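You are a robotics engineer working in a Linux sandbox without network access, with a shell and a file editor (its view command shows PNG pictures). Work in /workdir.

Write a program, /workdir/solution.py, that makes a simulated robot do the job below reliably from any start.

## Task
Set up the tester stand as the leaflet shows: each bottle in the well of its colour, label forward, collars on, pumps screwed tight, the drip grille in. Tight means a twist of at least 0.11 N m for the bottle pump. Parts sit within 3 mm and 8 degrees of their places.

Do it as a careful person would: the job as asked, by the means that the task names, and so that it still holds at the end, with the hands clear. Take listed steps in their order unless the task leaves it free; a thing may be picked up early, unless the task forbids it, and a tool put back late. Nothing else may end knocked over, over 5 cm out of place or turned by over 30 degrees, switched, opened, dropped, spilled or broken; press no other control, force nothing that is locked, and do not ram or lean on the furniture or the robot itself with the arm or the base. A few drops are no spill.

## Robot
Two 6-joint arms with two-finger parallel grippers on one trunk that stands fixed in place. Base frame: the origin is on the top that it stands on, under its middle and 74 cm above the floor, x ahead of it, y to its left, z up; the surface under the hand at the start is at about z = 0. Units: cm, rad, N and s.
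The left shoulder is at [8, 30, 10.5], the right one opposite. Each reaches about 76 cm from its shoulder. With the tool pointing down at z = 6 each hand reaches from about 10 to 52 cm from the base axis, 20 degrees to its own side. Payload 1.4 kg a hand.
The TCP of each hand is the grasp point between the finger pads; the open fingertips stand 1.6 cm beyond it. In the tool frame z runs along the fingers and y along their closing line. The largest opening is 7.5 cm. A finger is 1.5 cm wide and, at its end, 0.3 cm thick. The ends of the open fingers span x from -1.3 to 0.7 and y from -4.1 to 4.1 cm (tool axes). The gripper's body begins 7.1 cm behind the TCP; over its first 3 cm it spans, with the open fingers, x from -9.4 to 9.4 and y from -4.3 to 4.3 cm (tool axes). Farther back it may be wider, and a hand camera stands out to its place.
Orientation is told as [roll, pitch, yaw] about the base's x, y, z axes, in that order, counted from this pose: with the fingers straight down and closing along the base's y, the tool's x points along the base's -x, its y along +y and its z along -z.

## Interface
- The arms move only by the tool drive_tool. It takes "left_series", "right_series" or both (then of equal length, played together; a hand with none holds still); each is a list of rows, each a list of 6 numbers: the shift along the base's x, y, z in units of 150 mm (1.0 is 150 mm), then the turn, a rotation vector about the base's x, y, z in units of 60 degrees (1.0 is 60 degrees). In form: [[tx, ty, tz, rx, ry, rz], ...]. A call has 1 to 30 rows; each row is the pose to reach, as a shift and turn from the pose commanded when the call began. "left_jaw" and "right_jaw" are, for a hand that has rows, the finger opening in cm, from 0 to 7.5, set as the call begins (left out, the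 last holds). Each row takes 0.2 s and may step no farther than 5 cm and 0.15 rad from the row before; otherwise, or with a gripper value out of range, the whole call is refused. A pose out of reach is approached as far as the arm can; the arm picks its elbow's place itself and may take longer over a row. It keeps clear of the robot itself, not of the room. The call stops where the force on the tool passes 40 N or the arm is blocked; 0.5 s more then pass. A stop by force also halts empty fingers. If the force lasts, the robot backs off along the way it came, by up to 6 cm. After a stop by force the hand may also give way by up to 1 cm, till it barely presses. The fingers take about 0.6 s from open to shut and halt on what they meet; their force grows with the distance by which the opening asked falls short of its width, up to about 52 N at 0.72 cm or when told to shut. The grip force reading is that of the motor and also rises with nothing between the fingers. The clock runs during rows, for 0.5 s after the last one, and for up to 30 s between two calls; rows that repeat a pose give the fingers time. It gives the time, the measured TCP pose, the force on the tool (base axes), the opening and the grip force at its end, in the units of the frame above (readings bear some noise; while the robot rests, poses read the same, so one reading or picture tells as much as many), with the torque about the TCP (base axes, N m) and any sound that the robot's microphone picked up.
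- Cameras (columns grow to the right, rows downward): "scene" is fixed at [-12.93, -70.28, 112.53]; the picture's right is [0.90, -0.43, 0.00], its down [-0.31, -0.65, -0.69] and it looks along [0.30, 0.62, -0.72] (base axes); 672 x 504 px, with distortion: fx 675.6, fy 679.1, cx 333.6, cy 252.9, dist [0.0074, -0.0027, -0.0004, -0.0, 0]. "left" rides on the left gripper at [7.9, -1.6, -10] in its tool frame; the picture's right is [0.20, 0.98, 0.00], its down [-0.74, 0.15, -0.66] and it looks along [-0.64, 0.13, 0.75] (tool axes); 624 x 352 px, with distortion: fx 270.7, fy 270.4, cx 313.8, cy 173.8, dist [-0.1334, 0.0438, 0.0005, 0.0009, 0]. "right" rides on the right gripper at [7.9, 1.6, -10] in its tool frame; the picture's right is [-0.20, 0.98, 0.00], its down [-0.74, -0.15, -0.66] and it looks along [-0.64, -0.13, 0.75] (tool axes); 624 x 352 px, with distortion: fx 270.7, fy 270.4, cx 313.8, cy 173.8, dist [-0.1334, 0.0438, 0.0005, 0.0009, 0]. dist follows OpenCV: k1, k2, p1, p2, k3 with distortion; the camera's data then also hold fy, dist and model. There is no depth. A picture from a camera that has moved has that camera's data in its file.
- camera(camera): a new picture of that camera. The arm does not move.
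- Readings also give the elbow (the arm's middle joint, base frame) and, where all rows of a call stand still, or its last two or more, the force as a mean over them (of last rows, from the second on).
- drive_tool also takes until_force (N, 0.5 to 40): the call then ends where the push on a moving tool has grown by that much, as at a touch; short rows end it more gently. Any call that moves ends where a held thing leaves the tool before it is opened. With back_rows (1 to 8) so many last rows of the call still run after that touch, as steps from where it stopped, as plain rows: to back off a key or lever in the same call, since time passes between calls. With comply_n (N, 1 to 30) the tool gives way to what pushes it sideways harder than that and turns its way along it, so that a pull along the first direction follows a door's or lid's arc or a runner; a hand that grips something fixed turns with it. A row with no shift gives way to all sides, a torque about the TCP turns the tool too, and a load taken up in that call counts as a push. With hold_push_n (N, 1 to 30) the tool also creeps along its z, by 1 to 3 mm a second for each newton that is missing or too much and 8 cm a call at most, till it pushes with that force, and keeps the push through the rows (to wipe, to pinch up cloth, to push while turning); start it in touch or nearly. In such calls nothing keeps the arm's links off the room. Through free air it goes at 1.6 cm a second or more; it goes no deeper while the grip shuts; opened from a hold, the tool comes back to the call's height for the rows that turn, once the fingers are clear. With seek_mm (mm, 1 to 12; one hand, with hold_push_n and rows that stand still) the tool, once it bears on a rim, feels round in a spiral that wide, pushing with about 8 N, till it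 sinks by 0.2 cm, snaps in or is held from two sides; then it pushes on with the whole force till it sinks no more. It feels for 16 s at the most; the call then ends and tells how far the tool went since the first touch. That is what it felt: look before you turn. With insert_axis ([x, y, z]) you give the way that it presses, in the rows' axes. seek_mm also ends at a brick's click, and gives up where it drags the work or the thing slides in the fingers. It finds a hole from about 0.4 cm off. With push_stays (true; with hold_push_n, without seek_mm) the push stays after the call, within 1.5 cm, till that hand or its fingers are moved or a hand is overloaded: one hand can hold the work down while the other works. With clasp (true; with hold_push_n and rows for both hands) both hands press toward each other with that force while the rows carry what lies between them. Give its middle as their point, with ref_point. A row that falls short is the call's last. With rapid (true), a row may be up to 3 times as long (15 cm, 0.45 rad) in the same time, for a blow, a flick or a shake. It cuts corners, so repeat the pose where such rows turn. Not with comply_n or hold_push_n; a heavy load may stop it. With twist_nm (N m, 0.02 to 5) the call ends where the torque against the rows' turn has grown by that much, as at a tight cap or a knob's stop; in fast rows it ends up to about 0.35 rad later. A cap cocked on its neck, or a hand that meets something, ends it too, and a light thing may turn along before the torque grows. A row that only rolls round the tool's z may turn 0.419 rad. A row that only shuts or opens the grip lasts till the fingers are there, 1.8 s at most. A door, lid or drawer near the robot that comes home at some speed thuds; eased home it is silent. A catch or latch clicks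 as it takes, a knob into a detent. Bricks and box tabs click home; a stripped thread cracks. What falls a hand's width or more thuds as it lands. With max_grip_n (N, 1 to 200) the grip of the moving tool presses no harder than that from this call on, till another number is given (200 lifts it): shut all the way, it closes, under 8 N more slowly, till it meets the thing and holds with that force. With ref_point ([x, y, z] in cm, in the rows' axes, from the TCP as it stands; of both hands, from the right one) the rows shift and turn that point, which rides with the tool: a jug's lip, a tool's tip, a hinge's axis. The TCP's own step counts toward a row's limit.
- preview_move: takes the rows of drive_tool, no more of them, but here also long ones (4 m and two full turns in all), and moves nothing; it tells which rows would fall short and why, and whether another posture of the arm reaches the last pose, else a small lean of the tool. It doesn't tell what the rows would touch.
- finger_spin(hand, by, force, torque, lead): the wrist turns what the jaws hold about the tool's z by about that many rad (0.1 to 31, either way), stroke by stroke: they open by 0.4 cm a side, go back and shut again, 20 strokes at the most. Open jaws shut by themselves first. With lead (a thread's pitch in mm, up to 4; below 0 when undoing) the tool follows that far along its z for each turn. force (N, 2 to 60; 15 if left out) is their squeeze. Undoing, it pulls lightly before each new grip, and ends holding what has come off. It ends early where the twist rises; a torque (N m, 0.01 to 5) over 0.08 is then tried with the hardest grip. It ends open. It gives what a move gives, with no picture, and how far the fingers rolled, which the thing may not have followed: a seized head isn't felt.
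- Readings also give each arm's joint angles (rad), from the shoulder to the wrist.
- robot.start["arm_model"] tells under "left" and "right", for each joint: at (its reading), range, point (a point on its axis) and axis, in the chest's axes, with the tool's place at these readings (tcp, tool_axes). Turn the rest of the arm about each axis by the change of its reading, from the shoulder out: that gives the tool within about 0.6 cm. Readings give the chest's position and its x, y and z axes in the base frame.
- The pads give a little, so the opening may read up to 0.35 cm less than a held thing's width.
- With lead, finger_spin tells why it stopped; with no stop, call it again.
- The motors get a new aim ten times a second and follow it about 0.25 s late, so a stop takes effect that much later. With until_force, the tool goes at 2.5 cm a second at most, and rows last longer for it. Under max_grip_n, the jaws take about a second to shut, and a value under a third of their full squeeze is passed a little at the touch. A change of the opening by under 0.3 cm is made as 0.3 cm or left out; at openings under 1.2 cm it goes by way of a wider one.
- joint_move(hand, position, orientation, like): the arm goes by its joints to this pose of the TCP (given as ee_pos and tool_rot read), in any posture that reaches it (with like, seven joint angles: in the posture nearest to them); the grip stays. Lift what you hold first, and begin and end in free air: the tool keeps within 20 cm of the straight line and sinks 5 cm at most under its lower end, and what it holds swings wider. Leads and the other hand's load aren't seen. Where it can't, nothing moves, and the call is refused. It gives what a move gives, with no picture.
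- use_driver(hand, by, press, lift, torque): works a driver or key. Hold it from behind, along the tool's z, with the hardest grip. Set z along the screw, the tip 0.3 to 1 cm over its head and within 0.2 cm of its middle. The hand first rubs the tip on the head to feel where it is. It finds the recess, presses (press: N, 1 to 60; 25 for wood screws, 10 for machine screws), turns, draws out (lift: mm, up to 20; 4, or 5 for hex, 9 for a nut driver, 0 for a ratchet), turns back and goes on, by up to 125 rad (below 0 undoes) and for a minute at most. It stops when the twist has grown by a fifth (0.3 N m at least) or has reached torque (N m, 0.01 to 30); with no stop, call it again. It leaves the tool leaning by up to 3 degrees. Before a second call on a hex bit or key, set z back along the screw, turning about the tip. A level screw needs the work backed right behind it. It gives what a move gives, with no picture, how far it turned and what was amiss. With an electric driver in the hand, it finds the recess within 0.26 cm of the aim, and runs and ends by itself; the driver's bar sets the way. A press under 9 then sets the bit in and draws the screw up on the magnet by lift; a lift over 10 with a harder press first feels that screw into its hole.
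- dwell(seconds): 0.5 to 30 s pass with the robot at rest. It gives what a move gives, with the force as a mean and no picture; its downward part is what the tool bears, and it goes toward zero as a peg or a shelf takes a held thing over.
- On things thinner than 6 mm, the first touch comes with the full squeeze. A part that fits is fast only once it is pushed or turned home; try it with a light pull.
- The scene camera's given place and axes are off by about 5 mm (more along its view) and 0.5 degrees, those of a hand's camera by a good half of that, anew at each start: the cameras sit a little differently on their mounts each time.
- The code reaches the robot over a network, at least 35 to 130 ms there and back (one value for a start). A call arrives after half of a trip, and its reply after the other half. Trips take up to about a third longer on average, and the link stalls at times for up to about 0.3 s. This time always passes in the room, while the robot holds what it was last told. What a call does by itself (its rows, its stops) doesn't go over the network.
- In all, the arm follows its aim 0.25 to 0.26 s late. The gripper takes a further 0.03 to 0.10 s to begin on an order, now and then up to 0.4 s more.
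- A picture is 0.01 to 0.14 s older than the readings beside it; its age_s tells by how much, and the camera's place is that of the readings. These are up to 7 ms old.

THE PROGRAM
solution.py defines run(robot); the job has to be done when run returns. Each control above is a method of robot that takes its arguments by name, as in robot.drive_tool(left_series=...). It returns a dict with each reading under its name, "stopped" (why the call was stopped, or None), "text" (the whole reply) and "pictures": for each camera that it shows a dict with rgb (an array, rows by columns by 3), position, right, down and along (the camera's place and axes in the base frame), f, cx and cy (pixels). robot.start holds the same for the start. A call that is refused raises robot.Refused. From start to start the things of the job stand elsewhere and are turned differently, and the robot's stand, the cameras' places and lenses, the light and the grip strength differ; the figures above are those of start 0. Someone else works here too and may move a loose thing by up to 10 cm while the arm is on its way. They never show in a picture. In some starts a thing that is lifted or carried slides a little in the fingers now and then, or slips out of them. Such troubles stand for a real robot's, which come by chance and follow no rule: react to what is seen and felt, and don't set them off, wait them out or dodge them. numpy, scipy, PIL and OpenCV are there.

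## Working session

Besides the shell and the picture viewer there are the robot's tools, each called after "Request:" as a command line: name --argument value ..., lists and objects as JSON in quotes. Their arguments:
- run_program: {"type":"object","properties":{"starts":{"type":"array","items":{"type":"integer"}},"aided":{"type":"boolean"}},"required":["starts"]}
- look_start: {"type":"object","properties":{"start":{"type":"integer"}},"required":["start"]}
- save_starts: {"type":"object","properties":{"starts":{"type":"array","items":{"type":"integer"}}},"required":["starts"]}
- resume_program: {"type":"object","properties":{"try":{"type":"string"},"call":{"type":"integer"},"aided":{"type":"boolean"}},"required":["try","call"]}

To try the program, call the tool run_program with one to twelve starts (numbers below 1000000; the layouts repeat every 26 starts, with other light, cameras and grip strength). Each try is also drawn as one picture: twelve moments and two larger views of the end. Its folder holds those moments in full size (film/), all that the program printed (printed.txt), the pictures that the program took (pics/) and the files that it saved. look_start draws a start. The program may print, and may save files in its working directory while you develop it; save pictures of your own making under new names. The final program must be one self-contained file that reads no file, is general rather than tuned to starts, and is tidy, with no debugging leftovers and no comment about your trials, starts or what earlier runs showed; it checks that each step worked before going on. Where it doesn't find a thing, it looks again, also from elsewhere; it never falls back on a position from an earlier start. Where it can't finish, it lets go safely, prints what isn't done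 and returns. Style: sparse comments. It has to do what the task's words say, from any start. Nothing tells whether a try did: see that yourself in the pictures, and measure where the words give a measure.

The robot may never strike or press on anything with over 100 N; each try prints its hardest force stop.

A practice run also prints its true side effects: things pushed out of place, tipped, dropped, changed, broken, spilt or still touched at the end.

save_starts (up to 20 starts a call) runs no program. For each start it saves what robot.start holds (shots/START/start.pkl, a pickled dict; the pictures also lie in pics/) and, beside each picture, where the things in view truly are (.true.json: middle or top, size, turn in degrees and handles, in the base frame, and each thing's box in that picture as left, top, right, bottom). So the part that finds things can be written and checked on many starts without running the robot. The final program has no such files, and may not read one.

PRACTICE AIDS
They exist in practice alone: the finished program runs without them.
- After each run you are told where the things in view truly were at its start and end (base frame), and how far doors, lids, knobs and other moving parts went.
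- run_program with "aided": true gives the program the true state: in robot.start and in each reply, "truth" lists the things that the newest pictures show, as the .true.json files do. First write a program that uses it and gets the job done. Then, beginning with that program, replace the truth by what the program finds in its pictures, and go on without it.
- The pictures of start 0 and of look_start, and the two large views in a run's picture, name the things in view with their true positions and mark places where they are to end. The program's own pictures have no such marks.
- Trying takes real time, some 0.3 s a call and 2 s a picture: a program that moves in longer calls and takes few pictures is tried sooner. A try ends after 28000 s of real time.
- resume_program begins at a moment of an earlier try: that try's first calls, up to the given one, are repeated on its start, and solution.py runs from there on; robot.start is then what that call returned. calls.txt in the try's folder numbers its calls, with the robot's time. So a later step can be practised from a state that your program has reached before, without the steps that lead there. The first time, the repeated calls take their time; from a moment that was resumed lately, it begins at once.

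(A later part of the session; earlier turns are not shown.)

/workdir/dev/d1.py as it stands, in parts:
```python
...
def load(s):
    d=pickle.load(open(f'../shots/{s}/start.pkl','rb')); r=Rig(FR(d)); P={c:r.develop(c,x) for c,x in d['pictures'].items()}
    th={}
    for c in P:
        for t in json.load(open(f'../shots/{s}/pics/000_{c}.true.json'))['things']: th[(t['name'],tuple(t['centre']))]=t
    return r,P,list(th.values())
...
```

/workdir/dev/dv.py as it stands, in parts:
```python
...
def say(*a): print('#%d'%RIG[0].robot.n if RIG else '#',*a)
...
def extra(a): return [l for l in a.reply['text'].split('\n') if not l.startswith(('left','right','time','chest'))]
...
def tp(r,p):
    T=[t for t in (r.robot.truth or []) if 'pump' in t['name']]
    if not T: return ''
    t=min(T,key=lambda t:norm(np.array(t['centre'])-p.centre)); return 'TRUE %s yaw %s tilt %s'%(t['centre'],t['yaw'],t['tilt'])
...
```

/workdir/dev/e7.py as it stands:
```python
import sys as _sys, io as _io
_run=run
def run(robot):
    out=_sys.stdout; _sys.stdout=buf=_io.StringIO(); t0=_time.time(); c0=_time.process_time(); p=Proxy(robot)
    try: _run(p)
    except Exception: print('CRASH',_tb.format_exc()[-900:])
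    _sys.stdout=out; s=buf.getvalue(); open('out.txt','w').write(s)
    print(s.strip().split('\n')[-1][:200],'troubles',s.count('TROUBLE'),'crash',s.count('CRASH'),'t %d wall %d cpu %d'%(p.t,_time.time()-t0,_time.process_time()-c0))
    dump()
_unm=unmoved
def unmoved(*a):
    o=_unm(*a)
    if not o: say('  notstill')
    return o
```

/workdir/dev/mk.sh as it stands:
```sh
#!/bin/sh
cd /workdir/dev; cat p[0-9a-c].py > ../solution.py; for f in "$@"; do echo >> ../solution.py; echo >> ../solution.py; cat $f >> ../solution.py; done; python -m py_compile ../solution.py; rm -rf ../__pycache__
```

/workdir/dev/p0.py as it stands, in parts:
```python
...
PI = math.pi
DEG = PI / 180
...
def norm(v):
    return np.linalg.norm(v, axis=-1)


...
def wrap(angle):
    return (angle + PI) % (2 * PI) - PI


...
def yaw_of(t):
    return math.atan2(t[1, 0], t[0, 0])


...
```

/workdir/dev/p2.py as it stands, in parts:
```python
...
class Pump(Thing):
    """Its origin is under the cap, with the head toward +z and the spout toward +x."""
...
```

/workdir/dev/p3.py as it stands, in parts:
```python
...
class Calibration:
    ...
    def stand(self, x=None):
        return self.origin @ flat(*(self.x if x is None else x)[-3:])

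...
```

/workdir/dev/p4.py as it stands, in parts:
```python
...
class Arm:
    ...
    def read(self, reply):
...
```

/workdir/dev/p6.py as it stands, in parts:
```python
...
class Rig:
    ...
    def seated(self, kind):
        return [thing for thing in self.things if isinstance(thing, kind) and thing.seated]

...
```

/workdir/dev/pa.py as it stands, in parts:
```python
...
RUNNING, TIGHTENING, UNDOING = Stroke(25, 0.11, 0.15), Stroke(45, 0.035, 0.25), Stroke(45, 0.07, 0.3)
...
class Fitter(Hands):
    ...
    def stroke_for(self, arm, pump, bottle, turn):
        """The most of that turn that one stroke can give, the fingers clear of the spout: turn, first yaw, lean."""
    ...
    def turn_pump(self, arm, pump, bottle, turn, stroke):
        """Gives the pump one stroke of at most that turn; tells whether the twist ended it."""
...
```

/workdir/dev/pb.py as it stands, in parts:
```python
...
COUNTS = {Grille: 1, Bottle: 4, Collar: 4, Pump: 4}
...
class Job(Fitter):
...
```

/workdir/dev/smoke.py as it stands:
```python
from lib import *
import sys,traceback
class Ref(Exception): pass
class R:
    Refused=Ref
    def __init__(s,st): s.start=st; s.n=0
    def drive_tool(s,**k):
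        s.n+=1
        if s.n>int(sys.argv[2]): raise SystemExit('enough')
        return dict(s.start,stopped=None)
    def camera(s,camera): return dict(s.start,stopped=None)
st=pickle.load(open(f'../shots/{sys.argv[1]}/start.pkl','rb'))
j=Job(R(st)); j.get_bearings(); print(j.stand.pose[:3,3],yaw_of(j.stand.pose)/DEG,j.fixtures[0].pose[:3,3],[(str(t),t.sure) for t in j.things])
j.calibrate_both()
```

View /tmp/a.png

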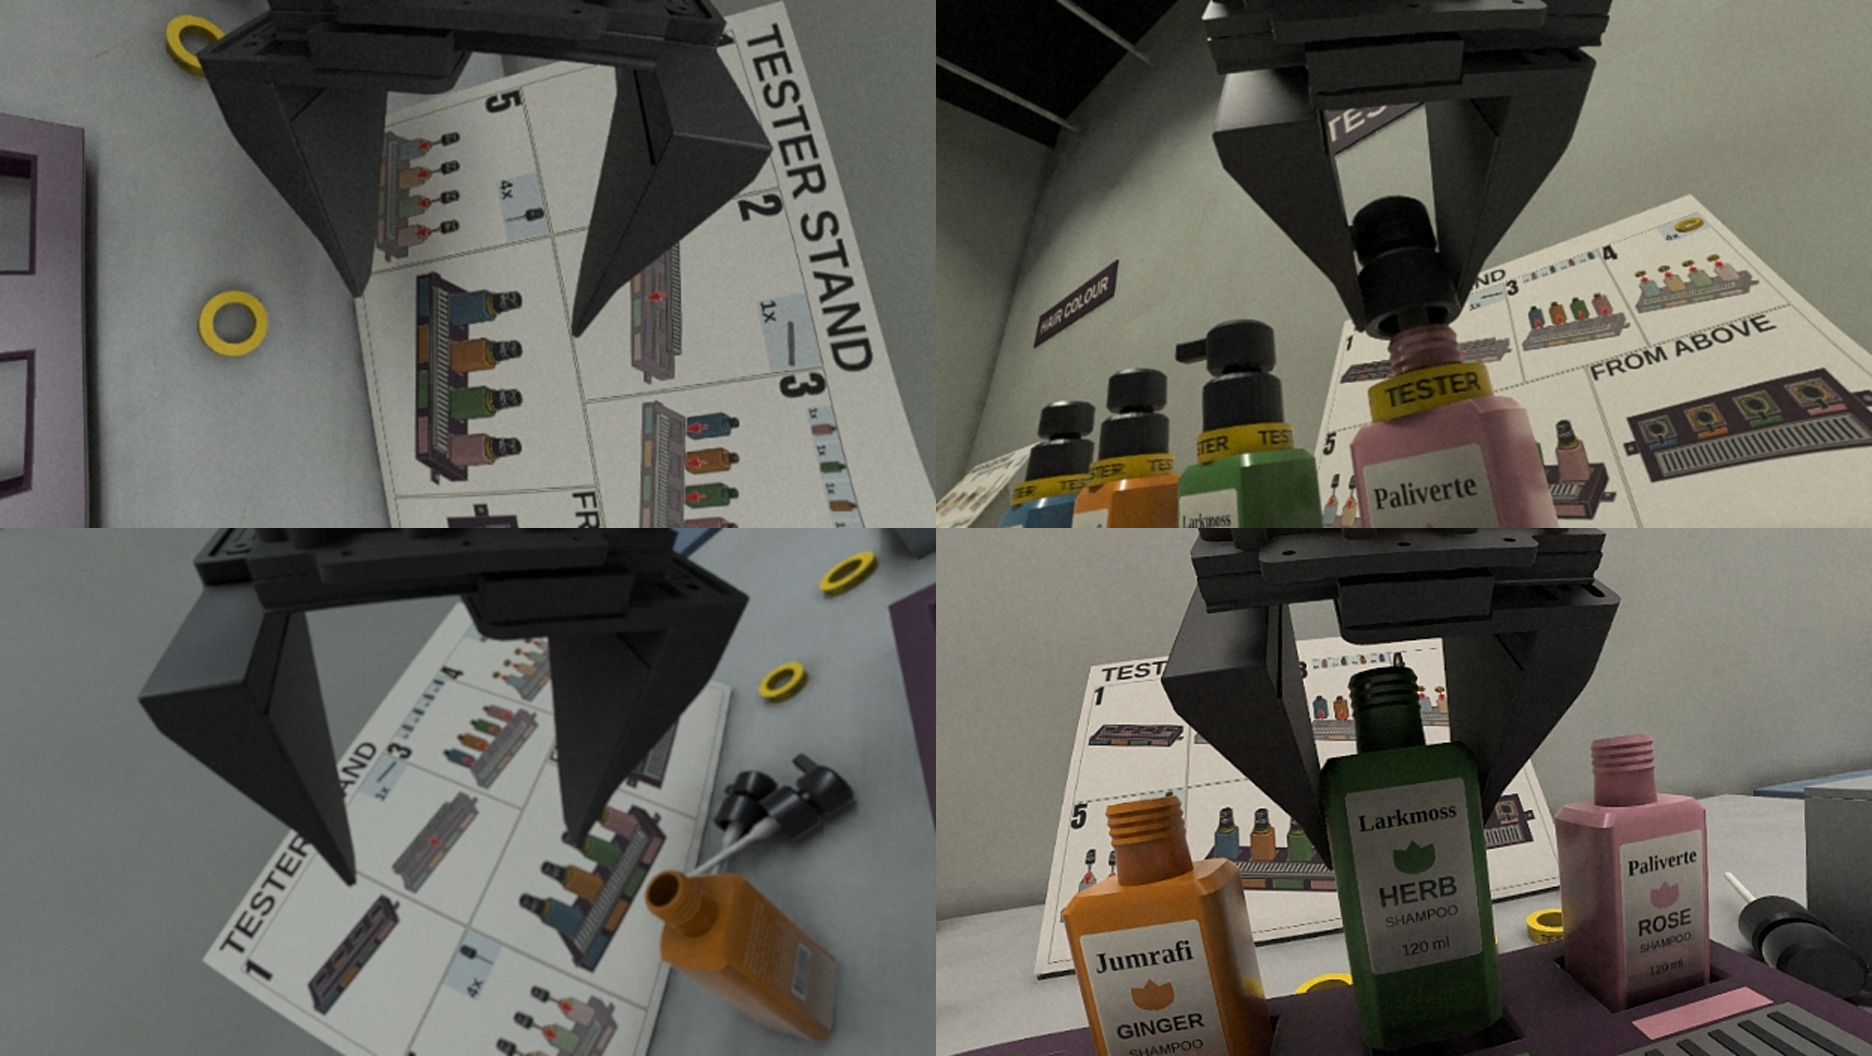

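```bash
cd /workdir/dev; sed -n '/^class Pump/,/^def /p' p2.py | head -110; grep -A40 -m1 'PICK pump' ../runs/045_start3034/out.txt | cut -c1-170
```

```text
class Pump(Thing):
    """Its origin is under the cap, with the head toward +z and the spout toward +x."""

    TIP, REST, GATES = -7.1, 10.5, (Gate(8.0, 4.8, 0.6), Gate(0.9, -0.2, 0.22))
    THREAD, wound, tight, begun_anew = 730 * DEG, 0.0, False, False
    SHAFTS = (Shaft(pose(0.6 * EZ), 2.9, 3.04, 4.3), Shaft(pose(-6.2 * EZ), 4.0, 0.44, 2.1),
              Shaft(hinge(1, PI / 2, (1.9, 0, 3.72)), 0.7, 0.73, 2.0))
    SPREAD, FAINT, ASTRAY, PROUD = (1.2, 1.2, 0.6, 0.14, 0.14, 0.14), 0.43, 1.1, 1.4
    SOLIDS = (drum(1.52, 0, 1.85), drum(1.35, 1.85, 4.25), block(0.375, 0.36, 1.05, 2.95, at=hinge(1, PI / 2, 3.725 * EZ)),
              drum(0.42, -1.6, 0), drum(0.22, TIP, -1.6))
    CAP = np.r_[circle(1.54, 0), circle(1.54, 1.85)]
    HEAD = np.r_[circle(1.35, 2.45), circle(1.35, 3.9), circle(1.05, 4.25)]
    SPOUT = grid([1.2, 2.95], [-0.36, 0.36], [3.35, 4.1])
    HOUSING = np.r_[circle(0.42, 0, 12), circle(0.42, -1.2, 12), circle(0.22, -1.8, 12)]
    TUBE = np.r_[circle(0.22, -2, 12), circle(0.22, TIP + 0.4, 12), circle(0.15, TIP, 12)]

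    def draw(self, edges):
        edges.outline(self.CAP, "ink", 0.25, behind=[self.HEAD, self.HOUSING, self.SPOUT])
        edges.outline(self.HEAD, "ink", 0.25, behind=[self.CAP, self.SPOUT])
        edges.outline(self.SPOUT, "ink", 0.2, behind=[self.HEAD, self.CAP])
        if not self.seated:
            paint = "pale" if abs(self.pose[2, 2]) < 0.62 else "grey"
            edges.outline(self.TUBE, paint, 0.3, behind=[self.CAP, self.HEAD, self.HOUSING])
            edges.outline(self.HOUSING, paint, 0.2, behind=[self.CAP, self.HEAD, self.TUBE])
            if unit(edges.eye)[2] < -0.25 and norm(edges.eye) < 25:
                edges.outline(circle(1.2, 0), "shade", 0.25, behind=[self.HOUSING])

    def variants(self, place):
        return [place @ flat(0, 0, roll) for roll in np.arange(1, 7) * 2 * PI / 7]

    def odds(self, place):
        level = math.exp(-0.5 * ((place[2, 3] - 1.65) / 0.5) ** 2 - 0.5 * ((place[2, 2] + 0.06) / 0.12) ** 2)
        spout = point(place, (2.95, 0, 3.7))[2] - min(place[2, 3] - 1.55, 0)
        return 0.6 if place[2, 2] < -0.9 else (0.82 + 0.18 * level) * np.interp(spout, (-0.9, -0.2), (0.6, 1))

    @property
    def lying(self):
        return abs(self.pose[2, 2]) < 0.88

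    def rests(self):
        turns = np.arange(12) if not self.lying else np.arange(-2, 3) if self.stuck else np.zeros(1)
        rolls = math.atan2(self.pose[2, 1], self.pose[2, 0]) + turns * PI / 6
        axes = rot(-93 * DEG * EY) @ rot(np.outer(-rolls, EZ))
        heights = np.maximum(-(axes[:, 2] @ self.skin.T).min(1), 1.55)
        return pose(np.outer(heights, EZ) + axes @ (0, 0, 1.4) * (1, 1, 0), axes)

    def grips(self):
        """By the cap; a pump that stands on its head can also be taken by its tube, to be laid down."""
        lying = self.lying
        level = math.atan2(self.pose[2, 1], self.pose[2, 0]) * (lying or self.tilt < 0.5)

        def across(rolls, leans, heights):
            side, roll, lean, z = grid([0, PI], np.array(rolls) * DEG, np.array(leans) * DEG, heights).T
            axes = leaning(level + side + roll, lean)
            keep = (axes[:, :2, 2] @ self.pose[2, :2] < 0) | (not lying)
            return pose(np.outer(z, EZ) - axes @ PADS, axes)[keep], roll[keep], lean[keep]

        tool, roll, lean = across(np.arange(-2, 3) * 10 if lying else np.arange(-4, 5) * 20,
                                  [-102, -90, -78, -64, 46, 55, 64, 73, 82, 91, 102], [0.95])
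        end_on = (lean < 0) * np.maximum(1.5, 12 * (lean + 1.65))
        grips = with_openings(tool, 3.04, 14 * roll ** 2 * lying + end_on + 0.5 * (np.abs(lean) - 1.2) ** 2)
        gaps = self.spout_gaps(grips.tool, grips.width)
        grips = grips._replace(cost=grips.cost + 5 * np.maximum(0.6 - gaps, 0))
        grips = Grips(*(column[gaps > 0.33] for column in grips))
        if lying or self.tilt < 0.5:
            return grips
        tool, roll, lean = across(np.arange(-4, 5) * 20, [-135, -120, 105, 120, 135], [-3.7, -5.6])
        thin = np.full(len(tool), 0.44)
        tube = tool @ pose(-0.2 * EZ), thin, thin + 1.8, 5 + 4 * roll ** 2 - 0.3 * tool[:, 2, 3]
        return joined(grips, tube)

    def seat_costs(self, tools):
        """Held by its tube or spout it can't be put in, and only badly unless the camera sees the tube from the side."""
        x, _, z = point(tools, PADS).T
        return np.where((z < -0.5) | (x > 1.4), np.inf, np.interp(-tools[:, 2, 0], (0.89, 0.95), (9, 0)))

    def spout_gaps(self, tools, width):
        """How far the spout is from the fingers' way when they close to that width; tools are in the pump's frame."""
        x, y, z = carry(inv(tools), grid(np.linspace(1.3, 2.95, 8), [-0.36, 0.36], [3.35, 4.1])).T
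        return np.max([width / 2 + 0.25 - np.abs(y), x - 0.8, z - 1.6, 0.78 * (0.81 * z - 1.56 - x)], 0).min(0)


# ---------------------------------------------------------------- the robot's shape

FINGER = np.array([(0.46, 0, 1.6), (0.745, 0.19, 1.35), (0.79, 0.656, -1.41), (0.86, 1.92, -4.6),
                   (-0.47, -0.04, 1.25), (-1.56, -0.05, 0.0), (-3.99, 0.06, -3.0)])
# along a finger: z, its far and near edges in x, its thickness, and the number of balls across it
FINGER_CUTS = ((1.45, -0.5, 0.65, 0.3, 3), (0.8, -1.0, 0.75, 0.36, 3), (0.0, -1.6, 0.8, 0.48, 4),
               (-0.9, -2.3, 0.8, 0.62, 4), (-1.9, -3.1, 0.8, 0.9, 4), (-3.1, -4.1, 0.85, 1.35, 4),
               (-4.5, -5.2, 0.9, 1.9, 4), (-6.0, -7.5, 0.9, 2.4, 4))
LINK_BALLS = {1: [(0, 0, z, 4.2) for z in (8, 14, 20)],
              2: [(3, 0, 3, 6.5)] + [(x, 0, 6, 3.6) for x in (10, 15, 20, 24)],
              3: [(0, 0, 0, 4.5), (7.4, 0, 7, 4), (7.4, 0, 3, 3.6)],
              5: [(0, 0, 0, 3.4), (4, 0, 0, 3.4)]}


def draw_fingers(edges, width):
#308 PICK pump right cost 4.1 lean 82 open 5.4 FINAL [47. -5.  1.] t 494
#317   load True q 0.71 (0.03 0.09 -0.39|-2.6 -3.5 -4.0)
#317   held w 3.02 q 0.71 (-0.54 -0.02 0.02|-3.5 3.7 -3.1)
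#317 PUT pump right cost 0.2 lean 78 open 5.4 FINAL t 507
#321   hover (-0.12 0.15 -0.06|0.4 0.7 -0.0)  err (0.00 0.00 0.00|0.0 0.0 -0.0)
#324   sink 4.8 True (0.08 -0.03 4.85|-0.3 -0.2 -0.1) [-0.2, -0.3, 1.1]
#341   hover (0.05 -0.02 -0.06|0.0 -0.1 -0.1)  err (0.15 0.06 0.04|-0.0 0.0 -0.0)
#342   sink -0.2 True (-0.11 0.04 -0.03|0.0 0.0 -0.0) [-0.9, -0.4, 1.0]
#345   SEAT pump True (0.01 -0.25 0.12|-4.4 -1.1 -1.8)
#353   turn r -713 0.15 False wound 128 seen 65 TRUE [37.2, 10.5, 9.8] yaw 71.0 tilt 0
#360   turn r -585 0.15 False wound 153 seen 41 TRUE [37.0, 10.2, 9.8] yaw 42.0 tilt 0
#367   turn r -560 0.15 False wound 280 seen -86 TRUE [35.8, 10.7, 9.7] yaw -87.0 tilt 0
#374   turn r -433 0.15 False wound 312 seen -118 TRUE [35.9, 11.1, 9.7] yaw -122.0 tilt 0
#381   turn r -401 0.15 False wound 425 seen 128 TRUE [37.1, 11.0, 9.6] yaw 111.0 tilt 0
#383   turn r -287 0.15 False wound 441 seen 112 TRUE [37.1, 11.0, 9.6] yaw 111.0 tilt 0
#390   turn r -271 0.15 False wound 515 seen 38 TRUE [37.0, 10.1, 9.5] yaw 37.0 tilt 0
#397   turn r -197 0.15 False wound 642 seen -88 TRUE [35.8, 10.7, 9.4] yaw -88.0 tilt 0
#404   turn r -71 0.15 False wound 670 seen -116 TRUE [35.9, 11.1, 9.4] yaw -118.0 tilt 0
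#414   turn r -43 0.15 False wound 712 seen -158 TRUE [36.3, 11.3, 9.3] yaw -160.0 tilt 0
#421   turn r -52 0.25 True wound 723 seen -170 TRUE [36.4, 11.4, 9.3] yaw -171.0 tilt 0
#427   turn r -52 0.25 True wound 724 seen -170 TRUE [36.4, 11.4, 9.3] yaw -172.0 tilt 0
#428 PICK pump right cost 4.4 lean 82 open 5.4 FINAL [ 20. -19.   2.] t 688
#440   held w 2.95 q 0.79 (0.25 0.09 -0.02|-0.1 1.5 0.8)
#440 PUT pump right cost 0.5 lean 80 open 5.3 FINAL t 702
#448   hover (-0.07 0.15 -0.02|0.4 -0.3 -0.0)  err (-0.00 0.00 0.00|0.0 0.0 0.0)
#451   sink 4.8 True (0.02 0.07 4.75|0.4 0.2 0.2) [-0.4, 1.7, 1.3]
#472   hover (-0.00 0.22 0.39|-0.2 -0.3 0.2)  err (0.43 0.06 0.20|-0.0 -0.0 0.0)
#475   sink -0.2 True (0.03 -0.35 -0.15|-1.1 -0.5 -0.5) [-0.3, 0.1, 2.0]
#478   SEAT pump True (-0.05 -0.33 0.14|-6.1 -0.5 -6.1)
#489   turn l -713 0.15 False wound 180 seen 22 TRUE [36.8, 26.4, 9.8] yaw 21.0 tilt 0
#498   turn l -533 0.15 False wound 368 seen -166 TRUE [36.4, 27.8, 9.6] yaw -168.0 tilt 0
#507   turn l -344 0.15 False wound 557 seen 5 TRUE [36.6, 26.4, 9.5] yaw 4.0 tilt 0
#514   turn l -155 0.15 False wound 712 seen -150 TRUE [36.1, 27.7, 9.3] yaw -151.0 tilt 0
#521   turn l -52 0.25 True wound 720 seen -158 TRUE [36.3, 27.8, 9.3] yaw -160.0 tilt 0
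#527   turn l -52 0.25 True wound 722 seen -160 TRUE [36.3, 27.8, 9.3] yaw -162.0 tilt 0
#528 PICK pump left cost 4.8 lean 82 open 5.4 FINAL [50. 13.  1.] t 850
#536   held w 2.95 q 0.79 (-0.20 -0.03 0.06|-0.3 1.2 0.2)
#536 PUT pump left cost 0.5 lean 81 open 5.3 FINAL t 862
#540   hover (0.04 0.11 -0.08|-0.4 -0.3 -0.0)  err (0.00 0.00 -0.00|0.0 -0.0 0.0)
#543   sink 4.8 True (0.05 0.01 4.81|0.1 0.2 0.1) [-0.6, 0.0, 1.0]
#548   hover (0.02 0.04 0.04|0.1 0.4 0.0)  err (-0.22 0.07 0.02|0.0 0.0 -0.0)
```

```bash
cd /workdir/dev; cat > /tmp/y.py <<'E'
import re,glob,pickle,sys,numpy as np
tot=[]
for d in sorted(glob.glob('/workdir/runs/04[345]_*')):
    try: L=pickle.load(open(d+'/log.pkl','rb'))['pics']
    except: continue
    txt=open(d+'/out.txt').read().split('\n'); seat=None; rows=[]
    def flush():
        if seat and rows:
            n=seat; c=rows[-1][1]
            def yaw(l):
                T=[t for t in l['truth'] or [] if 'pump' in t['name'] and np.linalg.norm(np.array(t['centre'][:2])-c[:2])<2.5 and t['centre'][2]>9]
                return (T[0]['yaw'],T[0]['centre'][2]) if T else None
            before=[yaw(l) for l in L if n-6<=l['n']<=n+1 and yaw(l)]
            if before:
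                y0=before[-1][0]; first=[r[2] for r in rows if r[3]]
                t=(y0-rows[-1][2]-730+180)%360-180+730
                tot.append((t,(y0-first[0]-730+180)%360-180+730 if first else 0,y0,before[-1][1],len(rows),d[-13:],n))
    for l in txt:
        m=re.match(r'#(\d+)\s+SEAT pump True',l)
        if m: flush(); seat=int(m[1]); rows=[]
        m=re.match(r'#(\d+)\s+turn (\w) \S+ \S+ (\w+) wound (\S+) seen (\S+) TRUE (\[.*\]) yaw (\S+)',l)
        if m: rows.append((int(m[1]),np.array(eval(m[6])),float(m[7]),m[3]=='True'))
    flush()
a=np.array([t[:5] for t in tot]); print(len(a)); print('total',np.percentile(a[:,0],[0,2,10,25,50,75,90,98,100]).round()); print('first stop',np.percentile(a[:,1],[0,2,10,25,50,75,90,98,100]).round())
print('y0',np.histogram((a[:,2]+90+180)%360-180,np.arange(-180,181,30))[0]); print('strokes',np.percentile(a[:,4],[0,50,90,100]))
for t in tot:
    if abs(t[0]-730)>14: print(t)
E
python /tmp/y.py
```

```text
132
total [729. 729. 730. 730. 731. 731. 732. 733. 734.]
first stop [727. 728. 728. 729. 729. 730. 731. 732. 733.]
y0 [ 9 29 38 34  9  2  1  1  3  2  3  1]
strokes [ 6.  7.  9. 12.]
```

View /workdir/runs/045_start3034/film.png

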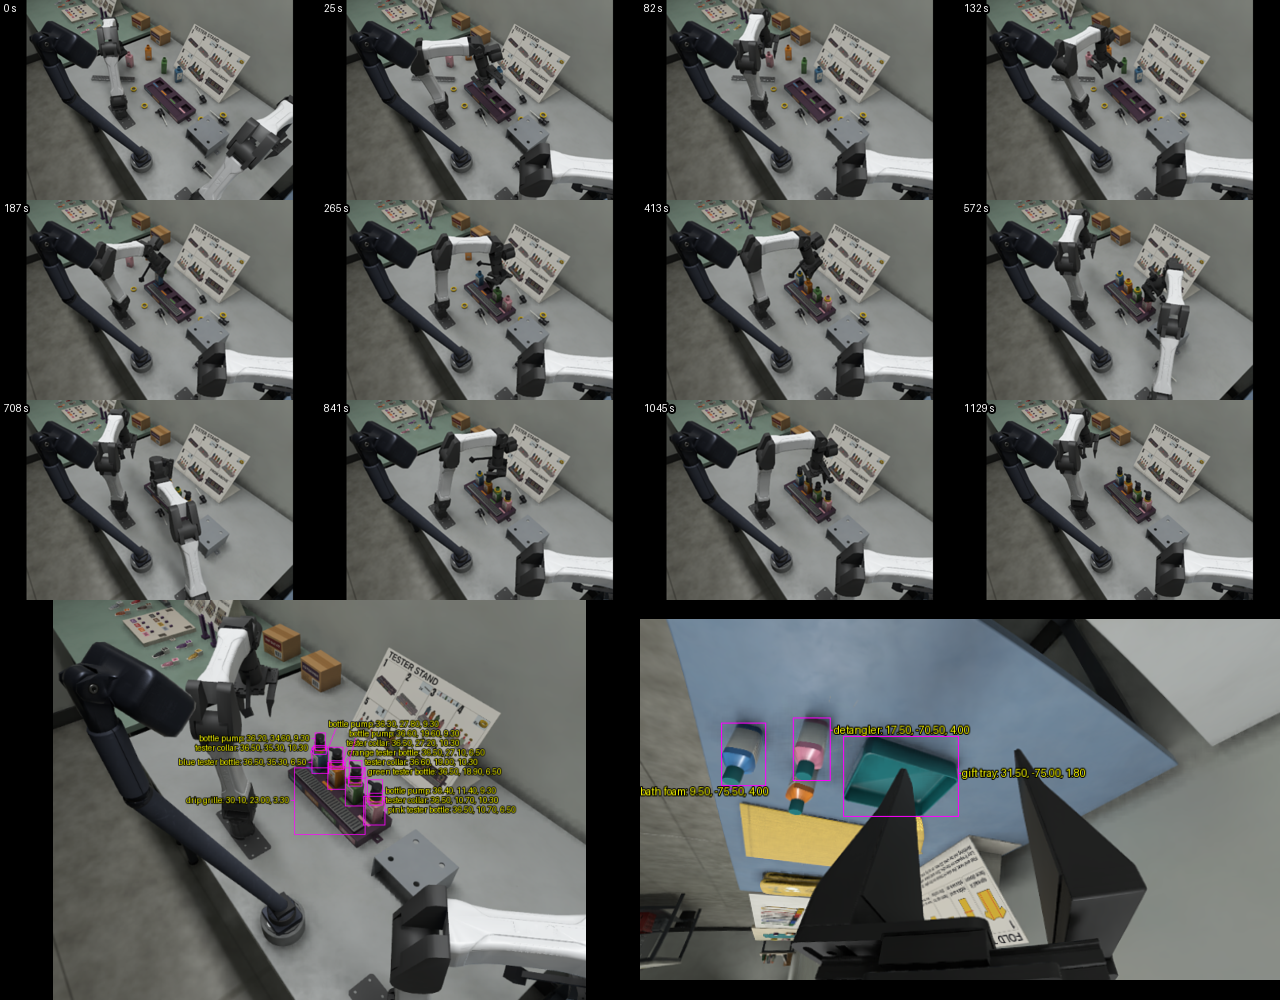

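```bash
cd /workdir; ls runs/045_start3034 runs/045_start3034/film; ls shots | head -3; f=$(ls shots/0/pics/*scene*.true.json shots/0/*scene*.true.json 2>/dev/null | head -1); python - "$f" <<'E'
import json,sys
d=json.load(open(sys.argv[1])); 
L=d if isinstance(d,list) else d.get('things',d)
seen=set()
for t in L:
    if t['name'] not in seen: seen.add(t['name']); print(json.dumps(t)[:420])
E
```

```text
runs/045_start3034:
calls.txt
film
film.png
log.pkl
out.txt
pics
printed.txt
s0.pkl
solution.py

runs/045_start3034/film:
00_0s.png
01_25s.png
02_82s.png
03_132s.png
04_187s.png
05_265s.png
06_413s.png
07_572s.png
08_708s.png
09_841s.png
10_1045s.png
11_1129s.png
0
1
10
{"name": "blue tester bottle", "centre": [31.9, 49.2, 5.7], "size": [4.6, 3.6, 11.4], "yaw": -8.0, "tilt": 0, "foot_top_z": [0.0, 11.4], "box": [277, 151, 299, 195]}
{"name": "tester collar", "centre": [45.2, 25.1, 0.5], "size": [3.6, 3.4, 1.0], "yaw": 11.0, "tilt": 0, "foot_top_z": [0.0, 1.0], "box": [374, 227, 389, 242]}
{"name": "orange tester bottle", "centre": [25.4, 53.0, 5.7], "size": [4.6, 3.6, 11.4], "yaw": -94.0, "tilt": 0, "foot_top_z": [0.0, 11.4], "box": [255, 170, 268, 194]}
{"name": "green tester bottle", "centre": [10.7, 65.5, 5.7], "size": [4.6, 3.6, 11.4], "yaw": 29.0, "tilt": 0, "foot_top_z": [0.0, 11.4], "box": [172, 136, 198, 181]}
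{"name": "pink tester bottle", "centre": [5.7, 54.3, 5.7], "size": [4.6, 3.6, 11.4], "yaw": 173.0, "tilt": 0, "foot_top_z": [0.0, 11.4], "box": [165, 170, 192, 214]}
{"name": "drip grille", "centre": [21.0, 33.1, 0.7], "size": [28.0, 3.6, 1.4], "yaw": -101.0, "tilt": 0, "foot_top_z": [0.0, 1.4], "box": [254, 200, 293, 293]}
{"name": "bottle pump", "centre": [47.2, 2.2, 1.5], "size": [3.1, 4.6, 11.4], "yaw": -116.0, "tilt": 93, "foot_top_z": [-0.9, 3.8], "box": [413, 289, 466, 306]}
{"name": "leaflet", "centre": [64.8, 18.8, 13.3], "size": [42.0, 19.3, 26.5], "yaw": -91.0, "tilt": 0, "foot_top_z": [0.0, 26.5], "box": [393, 79, 570, 303]}
```

```bash
cd /workdir/dev; cat > t4.py <<'E'
COUNTS.update({Grille:0,Bottle:1,Collar:0,Pump:1})
_seats=Job.seats
def _s(job,t):
    P=_seats(job,t)
    if isinstance(t,Pump): P=P[np.min([norm((P-b.pose)[:,:2,3]) for b in job.seated(Bottle)],0)<2]
    return P
Job.seats=_s
_screw=Fitter.screw
def _sc(self,pump,bottle):
    arm = max(self.arms.values(), key=lambda arm: np.dot(self.stroke_for(arm, pump, bottle, -PI), (-1, 0, -1)) - 0.4 * arm.parked)
    front=yaw_of(self.stand.pose)-PI/2
    say('AT SEAT',tp(self,pump))
    for _ in range(6):
        pump.wound=max(pump.wound,0)
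        off=wrap(front+Pump.THREAD-pump.wound-yaw_of(pump.pose))
        say('off',round(off/DEG))
        if abs(off)<5*DEG: break
        self.turn_pump(arm,pump,bottle,pump.wound+off%(2*PI),UNDOING); say(extra(arm)[-2:])
    pump.wound=max(pump.wound,0)
    _screw(self,pump,bottle)
Fitter.screw=_sc
E
./mk.sh dv.py t4.py e7.py; timeout 500 python smoke.py 39 | tail -2 | cut -c1-200; sed -n '/^class Arm/,$p' p4.py
```

```text
class Arm:
    """Joint angles are true ones unless they are called readings; the aim is what the motors are reckoned to be told."""

    def __init__(self, robot, hand, calibration):
        self.robot, self.hand, self.calibration = robot, hand, calibration
        self.read(robot.start)
        self.aim, self.lost, self.sharp, self.setbacks = self.reading.copy(), True, 1.0, 0
        self.load, self.grip, self.seized, self.span = None, np.eye(4), np.eye(4), 0.0
        self.error, self.parked, self.sight = np.eye(4), False, None

    def read(self, reply):
        self.reply, hand = reply, self.hand
        axes = Rotation.from_euler("xyz", reply[hand + "_tool_rot"]).as_matrix() @ TOOL_DOWN
        self.shown = pose(reply[hand + "_ee_pos"], axes)
        self.reading = inverse(BASES[hand], self.shown)[0]
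        joints = joints_read(hand, reply[hand + "_joint angles"])
        if np.abs(self.reading - joints).max() > 0.02:
            self.reading = joints
        self.width, self.force = reply[hand + "_gripper_width"], norm(reply[hand + "_contact_force"])

    @property
    def zeros(self):
        return self.calibration.zeros(self.hand)

    @property
    def base(self):
        return self.calibration.base(self.hand)

    @property
    def q(self):
        return self.reading + self.zeros

    @property
    def tool(self):
        return self.error @ forward(self.base, self.q)

    def solve(self, tools):
        return inverse(self.base, tools, self.zeros, self.base - BASES[self.hand])

    def balls(self, width=None):
        balls = gripper_balls(self.hand, self.width if width is None else width)
        if self.load is None:
            return balls
        return np.r_[balls, np.c_[carry(self.grip, self.load.skin), np.zeros(len(self.load.skin))]]

    def friction(self, q):
        """How far each joint stays behind its aim; the shoulder's share grows with the weight that it bears."""
        frames = links(np.zeros(3), q)
        lever = sum(share * norm(frames[k][..., :2, 3]) for k, share in ((2, 0.18), (3, 0.36), (5, 0.36), (6, 0.1)))
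        out = np.tile([0.0055, 0, 0.014, 0.0125, 0.0145, 0.012], (len(q), 1))
        out[:, 1] = 0.0008 * np.maximum(lever - 4, 6)
        return out

    def send(self, aims, jaw=None, **options):
        aims = list(np.clip(aims, LOWER + 0.003, UPPER - 0.003))
        chain, k, base = [self.aim] + aims, 0, BASES[self.hand]
        while k < len(chain) - 1:
            step = displacement(*forward(base, chain[k:k + 2]))
            if norm(step[:3]) > 4.9 or norm(step[3:]) > 0.147:
                chain.insert(k + 1, (chain[k] + chain[k + 1]) / 2)
            else:
                k += 1
        if jaw is not None:
            options[self.hand + "_jaw"] = float(np.clip(jaw, 0, 7.5))
        for part in np.array_split(chain[1:], (len(chain) + 28) // 30):
            rows = displacement(forward(base, self.aim), forward(base, part)) / np.repeat([15, PI / 3], 3)
            self.read(self.robot.drive_tool(**{self.hand + "_series": rows.tolist()}, **options))
            self.aim = part[-1]
            if self.reply["stopped"]:
                self.aim, self.lost = self.reading.copy(), True
                return self.reply["stopped"]
        return None

    def lead(self, path):
        """The aims for a path of postures: past each by what the joints' friction takes."""
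        path = np.array(path) - self.zeros
        senses, sense = [], np.zeros(6)
        for step in np.diff(np.r_[[self.reading], path], axis=0):
            sense = np.where(np.abs(step) > 0.0012 / min(len(path), 4), np.sign(step), sense)
            senses.append(sense)
        return path + self.friction(path) * np.array(senses), sense

    def follow(self, path, free=True, **options):
        """Drives through postures, one a row; in free air, where it ends tells what the aim truly is."""
        aims, sense = self.lead(path)
        stopped = self.send(np.r_[aims, aims[-1:]], **options)
        if stopped and (self.force > 8 or norm(self.q - path[-1]) > 0.06):
            raise HemmedIn(self, f"was {stopped}")
        if free and not stopped and self.force < 16:
            lag, friction = self.aim - self.reading, self.friction(self.reading[None])[0]
            short = np.where(sense != 0, lag - friction * sense, lag - np.clip(lag, -friction, friction))
            self.aim = self.aim - short * np.where(self.lost | (np.abs(short) > 0.011), 0.9, 0.45)
            self.lost = False

    def glide(self, postures, pace=1.0, **options):
        path = [self.q]
        for q in postures:
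            tools = forward(self.base, path[-1] + (q - path[-1]) * np.linspace(0, 1, 9)[:, None])
            steps = displacement(tools[:-1], tools[1:])
            rows = 8 * max(norm(steps[:, :3]).max() / 4.6, norm(steps[:, 3:]).max() / 0.138)
            rows = max(rows, np.abs(q - path[-1]).max() / 0.2) / pace
            path += list(np.linspace(path[-1], q, 2 + int(rows))[1:]) + [q]
        self.follow(path[1:-1], **options)

    def line(self, tool, speed=8.0, exact=True, **options):
        """Drives straight to a pose of the tool, at that many cm a second; unless exact, joints may stop at their ends."""
        step = displacement(self.tool, tool)
        rows = 1 + int(5 * max(norm(step[:3]), 20 * norm(step[3:])) / speed)
        path, margin = self.solve(inv(self.error) @ blend(self.tool, tool, np.arange(1, rows + 1) / rows))
        if exact and margin.min() < -0.03:
            raise Trouble(f"the {self.hand} arm can't reach so far")
        self.follow(path, **options)

    def miss(self, tool, marks, weights=(1, 1, 0.4)):
        """How far the worst of some points of the tool is from where that pose has it."""
        return norm((carry(self.tool, marks) - carry(tool, marks)) * weights).max()

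    def settle(self, tool, within, marks=np.outer([-3, 1], EZ), weights=(1, 1, 0.4)):
        for _ in range(4):
            if self.miss(tool, marks, weights) < within or self.force > 16:
                break
            self.line(tool)

    def jaws(self, width, force=200):
        if self.send([self.aim], width, max_grip_n=force):
            raise Trouble(f"the {self.hand} fingers were stopped")

    def let_go(self, width):
        self.load = None
        if self.send([self.aim], width, max_grip_n=200):
            self.jaws(width)
        self.aim, self.lost = self.reading.copy(), TrueTraceback (most recent call last):
  File "/workdir/dev/smoke.py", line 13, in <module>
    j=Job(R(st)); j.get_bearings(); print(j.stand.pose[:3,3],yaw_of(j.stand.pose)/DEG,j.fixtures[0].pose[:3,3],[(str(t),t.sure) for t in j.things])
                  ~~~~~~~~~~~~~~^^
  File "/workdir/dev/p7.py", line 287, in get_bearings
    self.find_stand()
    ~~~~~~~~~~~~~~~^^
  File "/workdir/dev/p7.py", line 260, in find_stand
    arm.glide([self.resting(arm, 0.0)], jaw=7.5)
    ~~~~~~~~~^^^^^^^^^^^^^^^^^^^^^^^^^^^^^^^^^^^
  File "/workdir/dev/p4.py", line 252, in glide
    self.follow(path[1:-1], **options)
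    ~~~~~~~~~~~^^^^^^^^^^^^^^^^^^^^^^^
  File "/workdir/dev/p4.py", line 235, in follow
    stopped = self.send(np.r_[aims, aims[-1:]], **options)
  File "/workdir/dev/p4.py", line 216, in send
    self.read(self.robot.drive_tool(**{self.hand + "_series": rows.tolist()}, **options))
              ~~~~~~~~~~~~~~~~~~~~~^^^^^^^^^^^^^^^^^^^^^^^^^^^^^^^^^^^^^^^^^^^^^^^^^^^^^
  File "/workdir/dev/smoke.py", line 9, in drive_tool
    if s.n>int(sys.argv[2]): raise SystemExit('enough')
               ~~~~~~~~^^^
IndexError: list index out of range
```

Request:
run_program --starts '[3034,3033,3031,3025]' --aided true

```text
start 3034: the program ran to its end; ended at 354 s after 193 calls; force stops 0; side effects: none; picture: runs/046_start3034/film.png
truly, at the start (base frame, cm): blue tester bottle middle [49.0, 32.6, 5.7], turned -17.0 degrees; tester collar middle [19.8, 27.5, 0.5], turned -150.0 degrees; orange tester bottle middle [46.8, 62.6, 5.7], turned 145.0 degrees; tester collar middle [21.8, 42.5, 0.5], turned 40.0 degrees; green tester bottle middle [47.2, 44.9, 5.7], turned 48.0 degrees; tester collar middle [39.1, 1.1, 0.5], turned 53.0 degrees; pink tester bottle middle [32.2, 63.8, 5.7], turned 115.0 degrees; tester collar middle [50.8, -3.9, 0.5], turned -154.0 degrees; drip grille middle [16.2, 58.4, 0.7], turned 140.0 degrees; bottle pump middle [22.3, 14.2, 1.5], turned 153.0 degrees; bottle pump middle [50.0, 14.2, 1.6], turned -4.0 degrees; bottle pump middle [19.5, -21.1, 1.5], turned 173.0 degrees; bottle pump middle [47.5, -3.5, 1.5], turned -8.0 degrees
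truly, at the end (base frame, cm): blue tester bottle middle [36.5, 35.3, 6.5], turned -92.0 degrees; tester collar middle [19.8, 27.5, 0.5], turned -150.0 degrees; orange tester bottle middle [46.8, 62.6, 5.7], turned 145.0 degrees; tester collar middle [21.8, 42.5, 0.5], turned 40.0 degrees; green tester bottle middle [47.2, 44.9, 5.7], turned 48.0 degrees; tester collar middle [39.1, 1.1, 0.5], turned 53.0 degrees; pink tester bottle middle [32.2, 63.8, 5.7], turned 115.0 degrees; tester collar middle [50.8, -3.9, 0.5], turned -154.0 degrees; drip grille middle [16.2, 58.4, 0.7], turned 140.0 degrees; bottle pump middle [22.3, 14.2, 1.5], turned 153.0 degrees; bottle pump middle [36.3, 34.6, 9.3], turned -18.0 degrees; bottle pump middle [19.5, -21.1, 1.5], turned 173.0 degrees; bottle pump middle [47.5, -3.5, 1.5], turned -8.0 degrees; detangler middle [17.5, -70.5, 4.0], turned -80.0 degrees; gift tray middle [31.5, -75.0, 1.8], turned -90.0 degrees; bath foam middle [9.5, -75.5, 4.0], turned -85.0 degrees
The tester stand is set up. troubles 0 crash 0 t 354 wall 280 cpu 43

start 3033: the program ran to its end; ended at 304 s after 178 calls; force stops 0; side effects: none; picture: runs/046_start3033/film.png
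truly, at the start (base frame, cm): blue tester bottle middle [47.5, 3.2, 5.7], turned 152.0 degrees; tester collar middle [43.6, -26.8, 0.5], turned -59.0 degrees; orange tester bottle middle [36.9, -2.3, 5.7], turned -136.0 degrees; tester collar middle [46.1, -35.2, 0.5], turned 109.0 degrees; green tester bottle middle [31.3, 10.3, 5.7], turned 39.0 degrees; tester collar middle [46.5, -41.2, 0.5], turned 18.0 degrees; pink tester bottle middle [12.5, -13.7, 5.7], turned 4.0 degrees; tester collar middle [6.9, -62.6, 0.5], turned 143.0 degrees; drip grille middle [21.0, 4.9, 0.7], turned -87.0 degrees; bottle pump middle [20.6, -37.0, 1.5], turned 142.0 degrees; bottle pump middle [23.5, -46.3, 1.5], turned 162.0 degrees; bottle pump middle [39.9, -51.2, 1.5], turned -133.0 degrees; bottle pump middle [20.9, -62.4, 1.5], turned -43.0 degrees; leaflet middle [62.8, -25.8, 13.3], turned -90.0 degrees; sealed cotton pads carton middle [68.0, 27.0, 4.5], turned -89.0 degrees; sealed tint gloves carton middle [68.0, 55.0, 4.5], turned -82.0 degrees
truly, at the end (base frame, cm): blue tester bottle middle [47.5, 3.2, 5.7], turned 152.0 degrees; tester collar middle [43.6, -26.8, 0.5], turned -59.0 degrees; orange tester bottle middle [36.5, -22.9, 6.5], turned -92.0 degrees; tester collar middle [46.1, -35.2, 0.5], turned 109.0 degrees; green tester bottle middle [31.3, 10.3, 5.7], turned 39.0 degrees; tester collar middle [46.5, -41.2, 0.5], turned 18.0 degrees; pink tester bottle middle [12.5, -13.7, 5.7], turned 4.0 degrees; tester collar middle [6.9, -62.6, 0.5], turned 143.0 degrees; drip grille middle [21.0, 4.9, 0.7], turned -87.0 degrees; bottle pump middle [36.7, -22.2, 9.3], turned 163.0 degrees; bottle pump middle [23.5, -46.3, 1.5], turned 162.0 degrees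; bottle pump middle [39.9, -51.2, 1.5], turned -133.0 degrees; bottle pump middle [20.9, -62.4, 1.5], turned -43.0 degrees
The tester stand is set up. troubles 0 crash 0 t 304 wall 252 cpu 40

start 3031: the program ran to its end; ended at 334 s after 205 calls; force stops 0; side effects: none; picture: runs/046_start3031/film.png
truly, at the start (base frame, cm): blue tester bottle middle [55.1, 0.2, 5.7], turned -8.0 degrees; tester collar middle [28.3, 3.0, 0.5], turned 94.0 degrees; orange tester bottle middle [36.2, 8.6, 5.7], turned -50.0 degrees; tester collar middle [45.6, -36.6, 0.5], turned -95.0 degrees; green tester bottle middle [44.7, 21.1, 5.7], turned 137.0 degrees; tester collar middle [47.2, -16.7, 0.5], turned -84.0 degrees; pink tester bottle middle [13.0, 4.5, 5.7], turned -72.0 degrees; tester collar middle [10.2, -3.3, 0.5], turned 156.0 degrees; drip grille middle [20.5, 12.9, 0.7], turned -84.0 degrees; bottle pump middle [20.4, -44.8, 1.5], turned -11.0 degrees; bottle pump middle [17.3, -27.4, 1.5], turned -28.0 degrees; bottle pump middle [13.1, -40.4, 1.5], turned 5.0 degrees; bottle pump middle [46.1, -23.8, 1.5], turned -32.0 degrees; leaflet middle [62.6, -26.8, 13.3], turned -86.0 degrees; sealed cotton pads carton middle [68.0, 37.0, 4.5], turned -89.0 degrees
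truly, at the end (base frame, cm): blue tester bottle middle [55.1, 0.2, 5.7], turned -8.0 degrees; tester collar middle [28.3, 3.0, 0.5], turned 94.0 degrees; orange tester bottle middle [36.5, -12.9, 6.5], turned -92.0 degrees; tester collar middle [45.6, -36.6, 0.5], turned -95.0 degrees; green tester bottle middle [44.7, 21.1, 5.7], turned 137.0 degrees; tester collar middle [47.2, -16.7, 0.5], turned -84.0 degrees; pink tester bottle middle [13.0, 4.5, 5.7], turned -72.0 degrees; drip grille middle [20.5, 12.9, 0.7], turned -84.0 degrees; bottle pump middle [20.4, -44.8, 1.5], turned -11.0 degrees; bottle pump middle [17.3, -27.4, 1.5], turned -28.0 degrees; bottle pump middle [36.0, -12.4, 9.3], turned -134.0 degrees; bottle pump middle [46.1, -23.8, 1.5], turned -32.0 degrees; small mirror middle [45.5, 77.8, 4.7], turned -110.0 degrees
The tester stand is set up. troubles 0 crash 0 t 334 wall 271 cpu 37

start 3025: the program ran to its end; ended at 358 s after 210 calls; force stops 0; side effects: none; picture: runs/046_start3025/film.png
truly, at the start (base frame, cm): blue tester bottle middle [33.7, 31.7, 5.7], turned -121.0 degrees; tester collar middle [48.5, -11.7, 0.5], turned -79.0 degrees; orange tester bottle middle [46.2, 11.2, 5.7], turned -59.0 degrees; tester collar middle [45.2, -1.2, 0.5], turned -32.0 degrees; green tester bottle middle [32.2, 11.3, 5.7], turned 102.0 degrees; tester collar middle [38.4, -35.5, 0.5], turned 78.0 degrees; pink tester bottle middle [42.1, -9.4, 5.7], turned -98.0 degrees; tester collar middle [18.3, -35.8, 0.5], turned -6.0 degrees; drip grille middle [18.3, 10.6, 0.7], turned 68.0 degrees; bottle pump middle [21.3, -24.1, 1.5], turned 149.0 degrees; bottle pump middle [23.2, -35.4, 1.5], turned -142.0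 degrees; bottle pump middle [47.2, -47.3, 1.5], turned -63.0 degrees; bottle pump middle [32.0, -39.2, 1.9], turned -63.0 degrees; leaflet middle [63.7, -26.1, 13.3], turned -90.0 degrees; sealed cotton pads carton middle [68.0, 37.0, 4.5], turned -89.0 degrees
truly, at the end (base frame, cm): blue tester bottle middle [33.7, 31.7, 5.7], turned -121.0 degrees; tester collar middle [48.5, -11.7, 0.5], turned -79.0 degrees; orange tester bottle middle [46.2, 11.2, 5.7], turned -59.0 degrees; tester collar middle [45.2, -1.2, 0.5], turned -32.0 degrees; green tester bottle middle [32.2, 11.3, 5.7], turned 102.0 degrees; tester collar middle [38.4, -35.5, 0.5], turned 78.0 degrees; pink tester bottle middle [36.5, -29.3, 6.5], turned -92.0 degrees; tester collar middle [18.3, -35.8, 0.5], turned -6.0 degrees; drip grille middle [18.3, 10.6, 0.7], turned 68.0 degrees; bottle pump middle [36.1, -28.7, 9.3], turned -149.0 degrees; bottle pump middle [23.2, -35.4, 1.5], turned -142.0 degrees; bottle pump middle [47.2, -47.3, 1.5], turned -63.0 degrees; bottle pump middle [32.0, -39.2, 1.9], turned -63.0 degrees
The tester stand is set up. troubles 0 crash 0 t 357 wall 292 cpu 43
```

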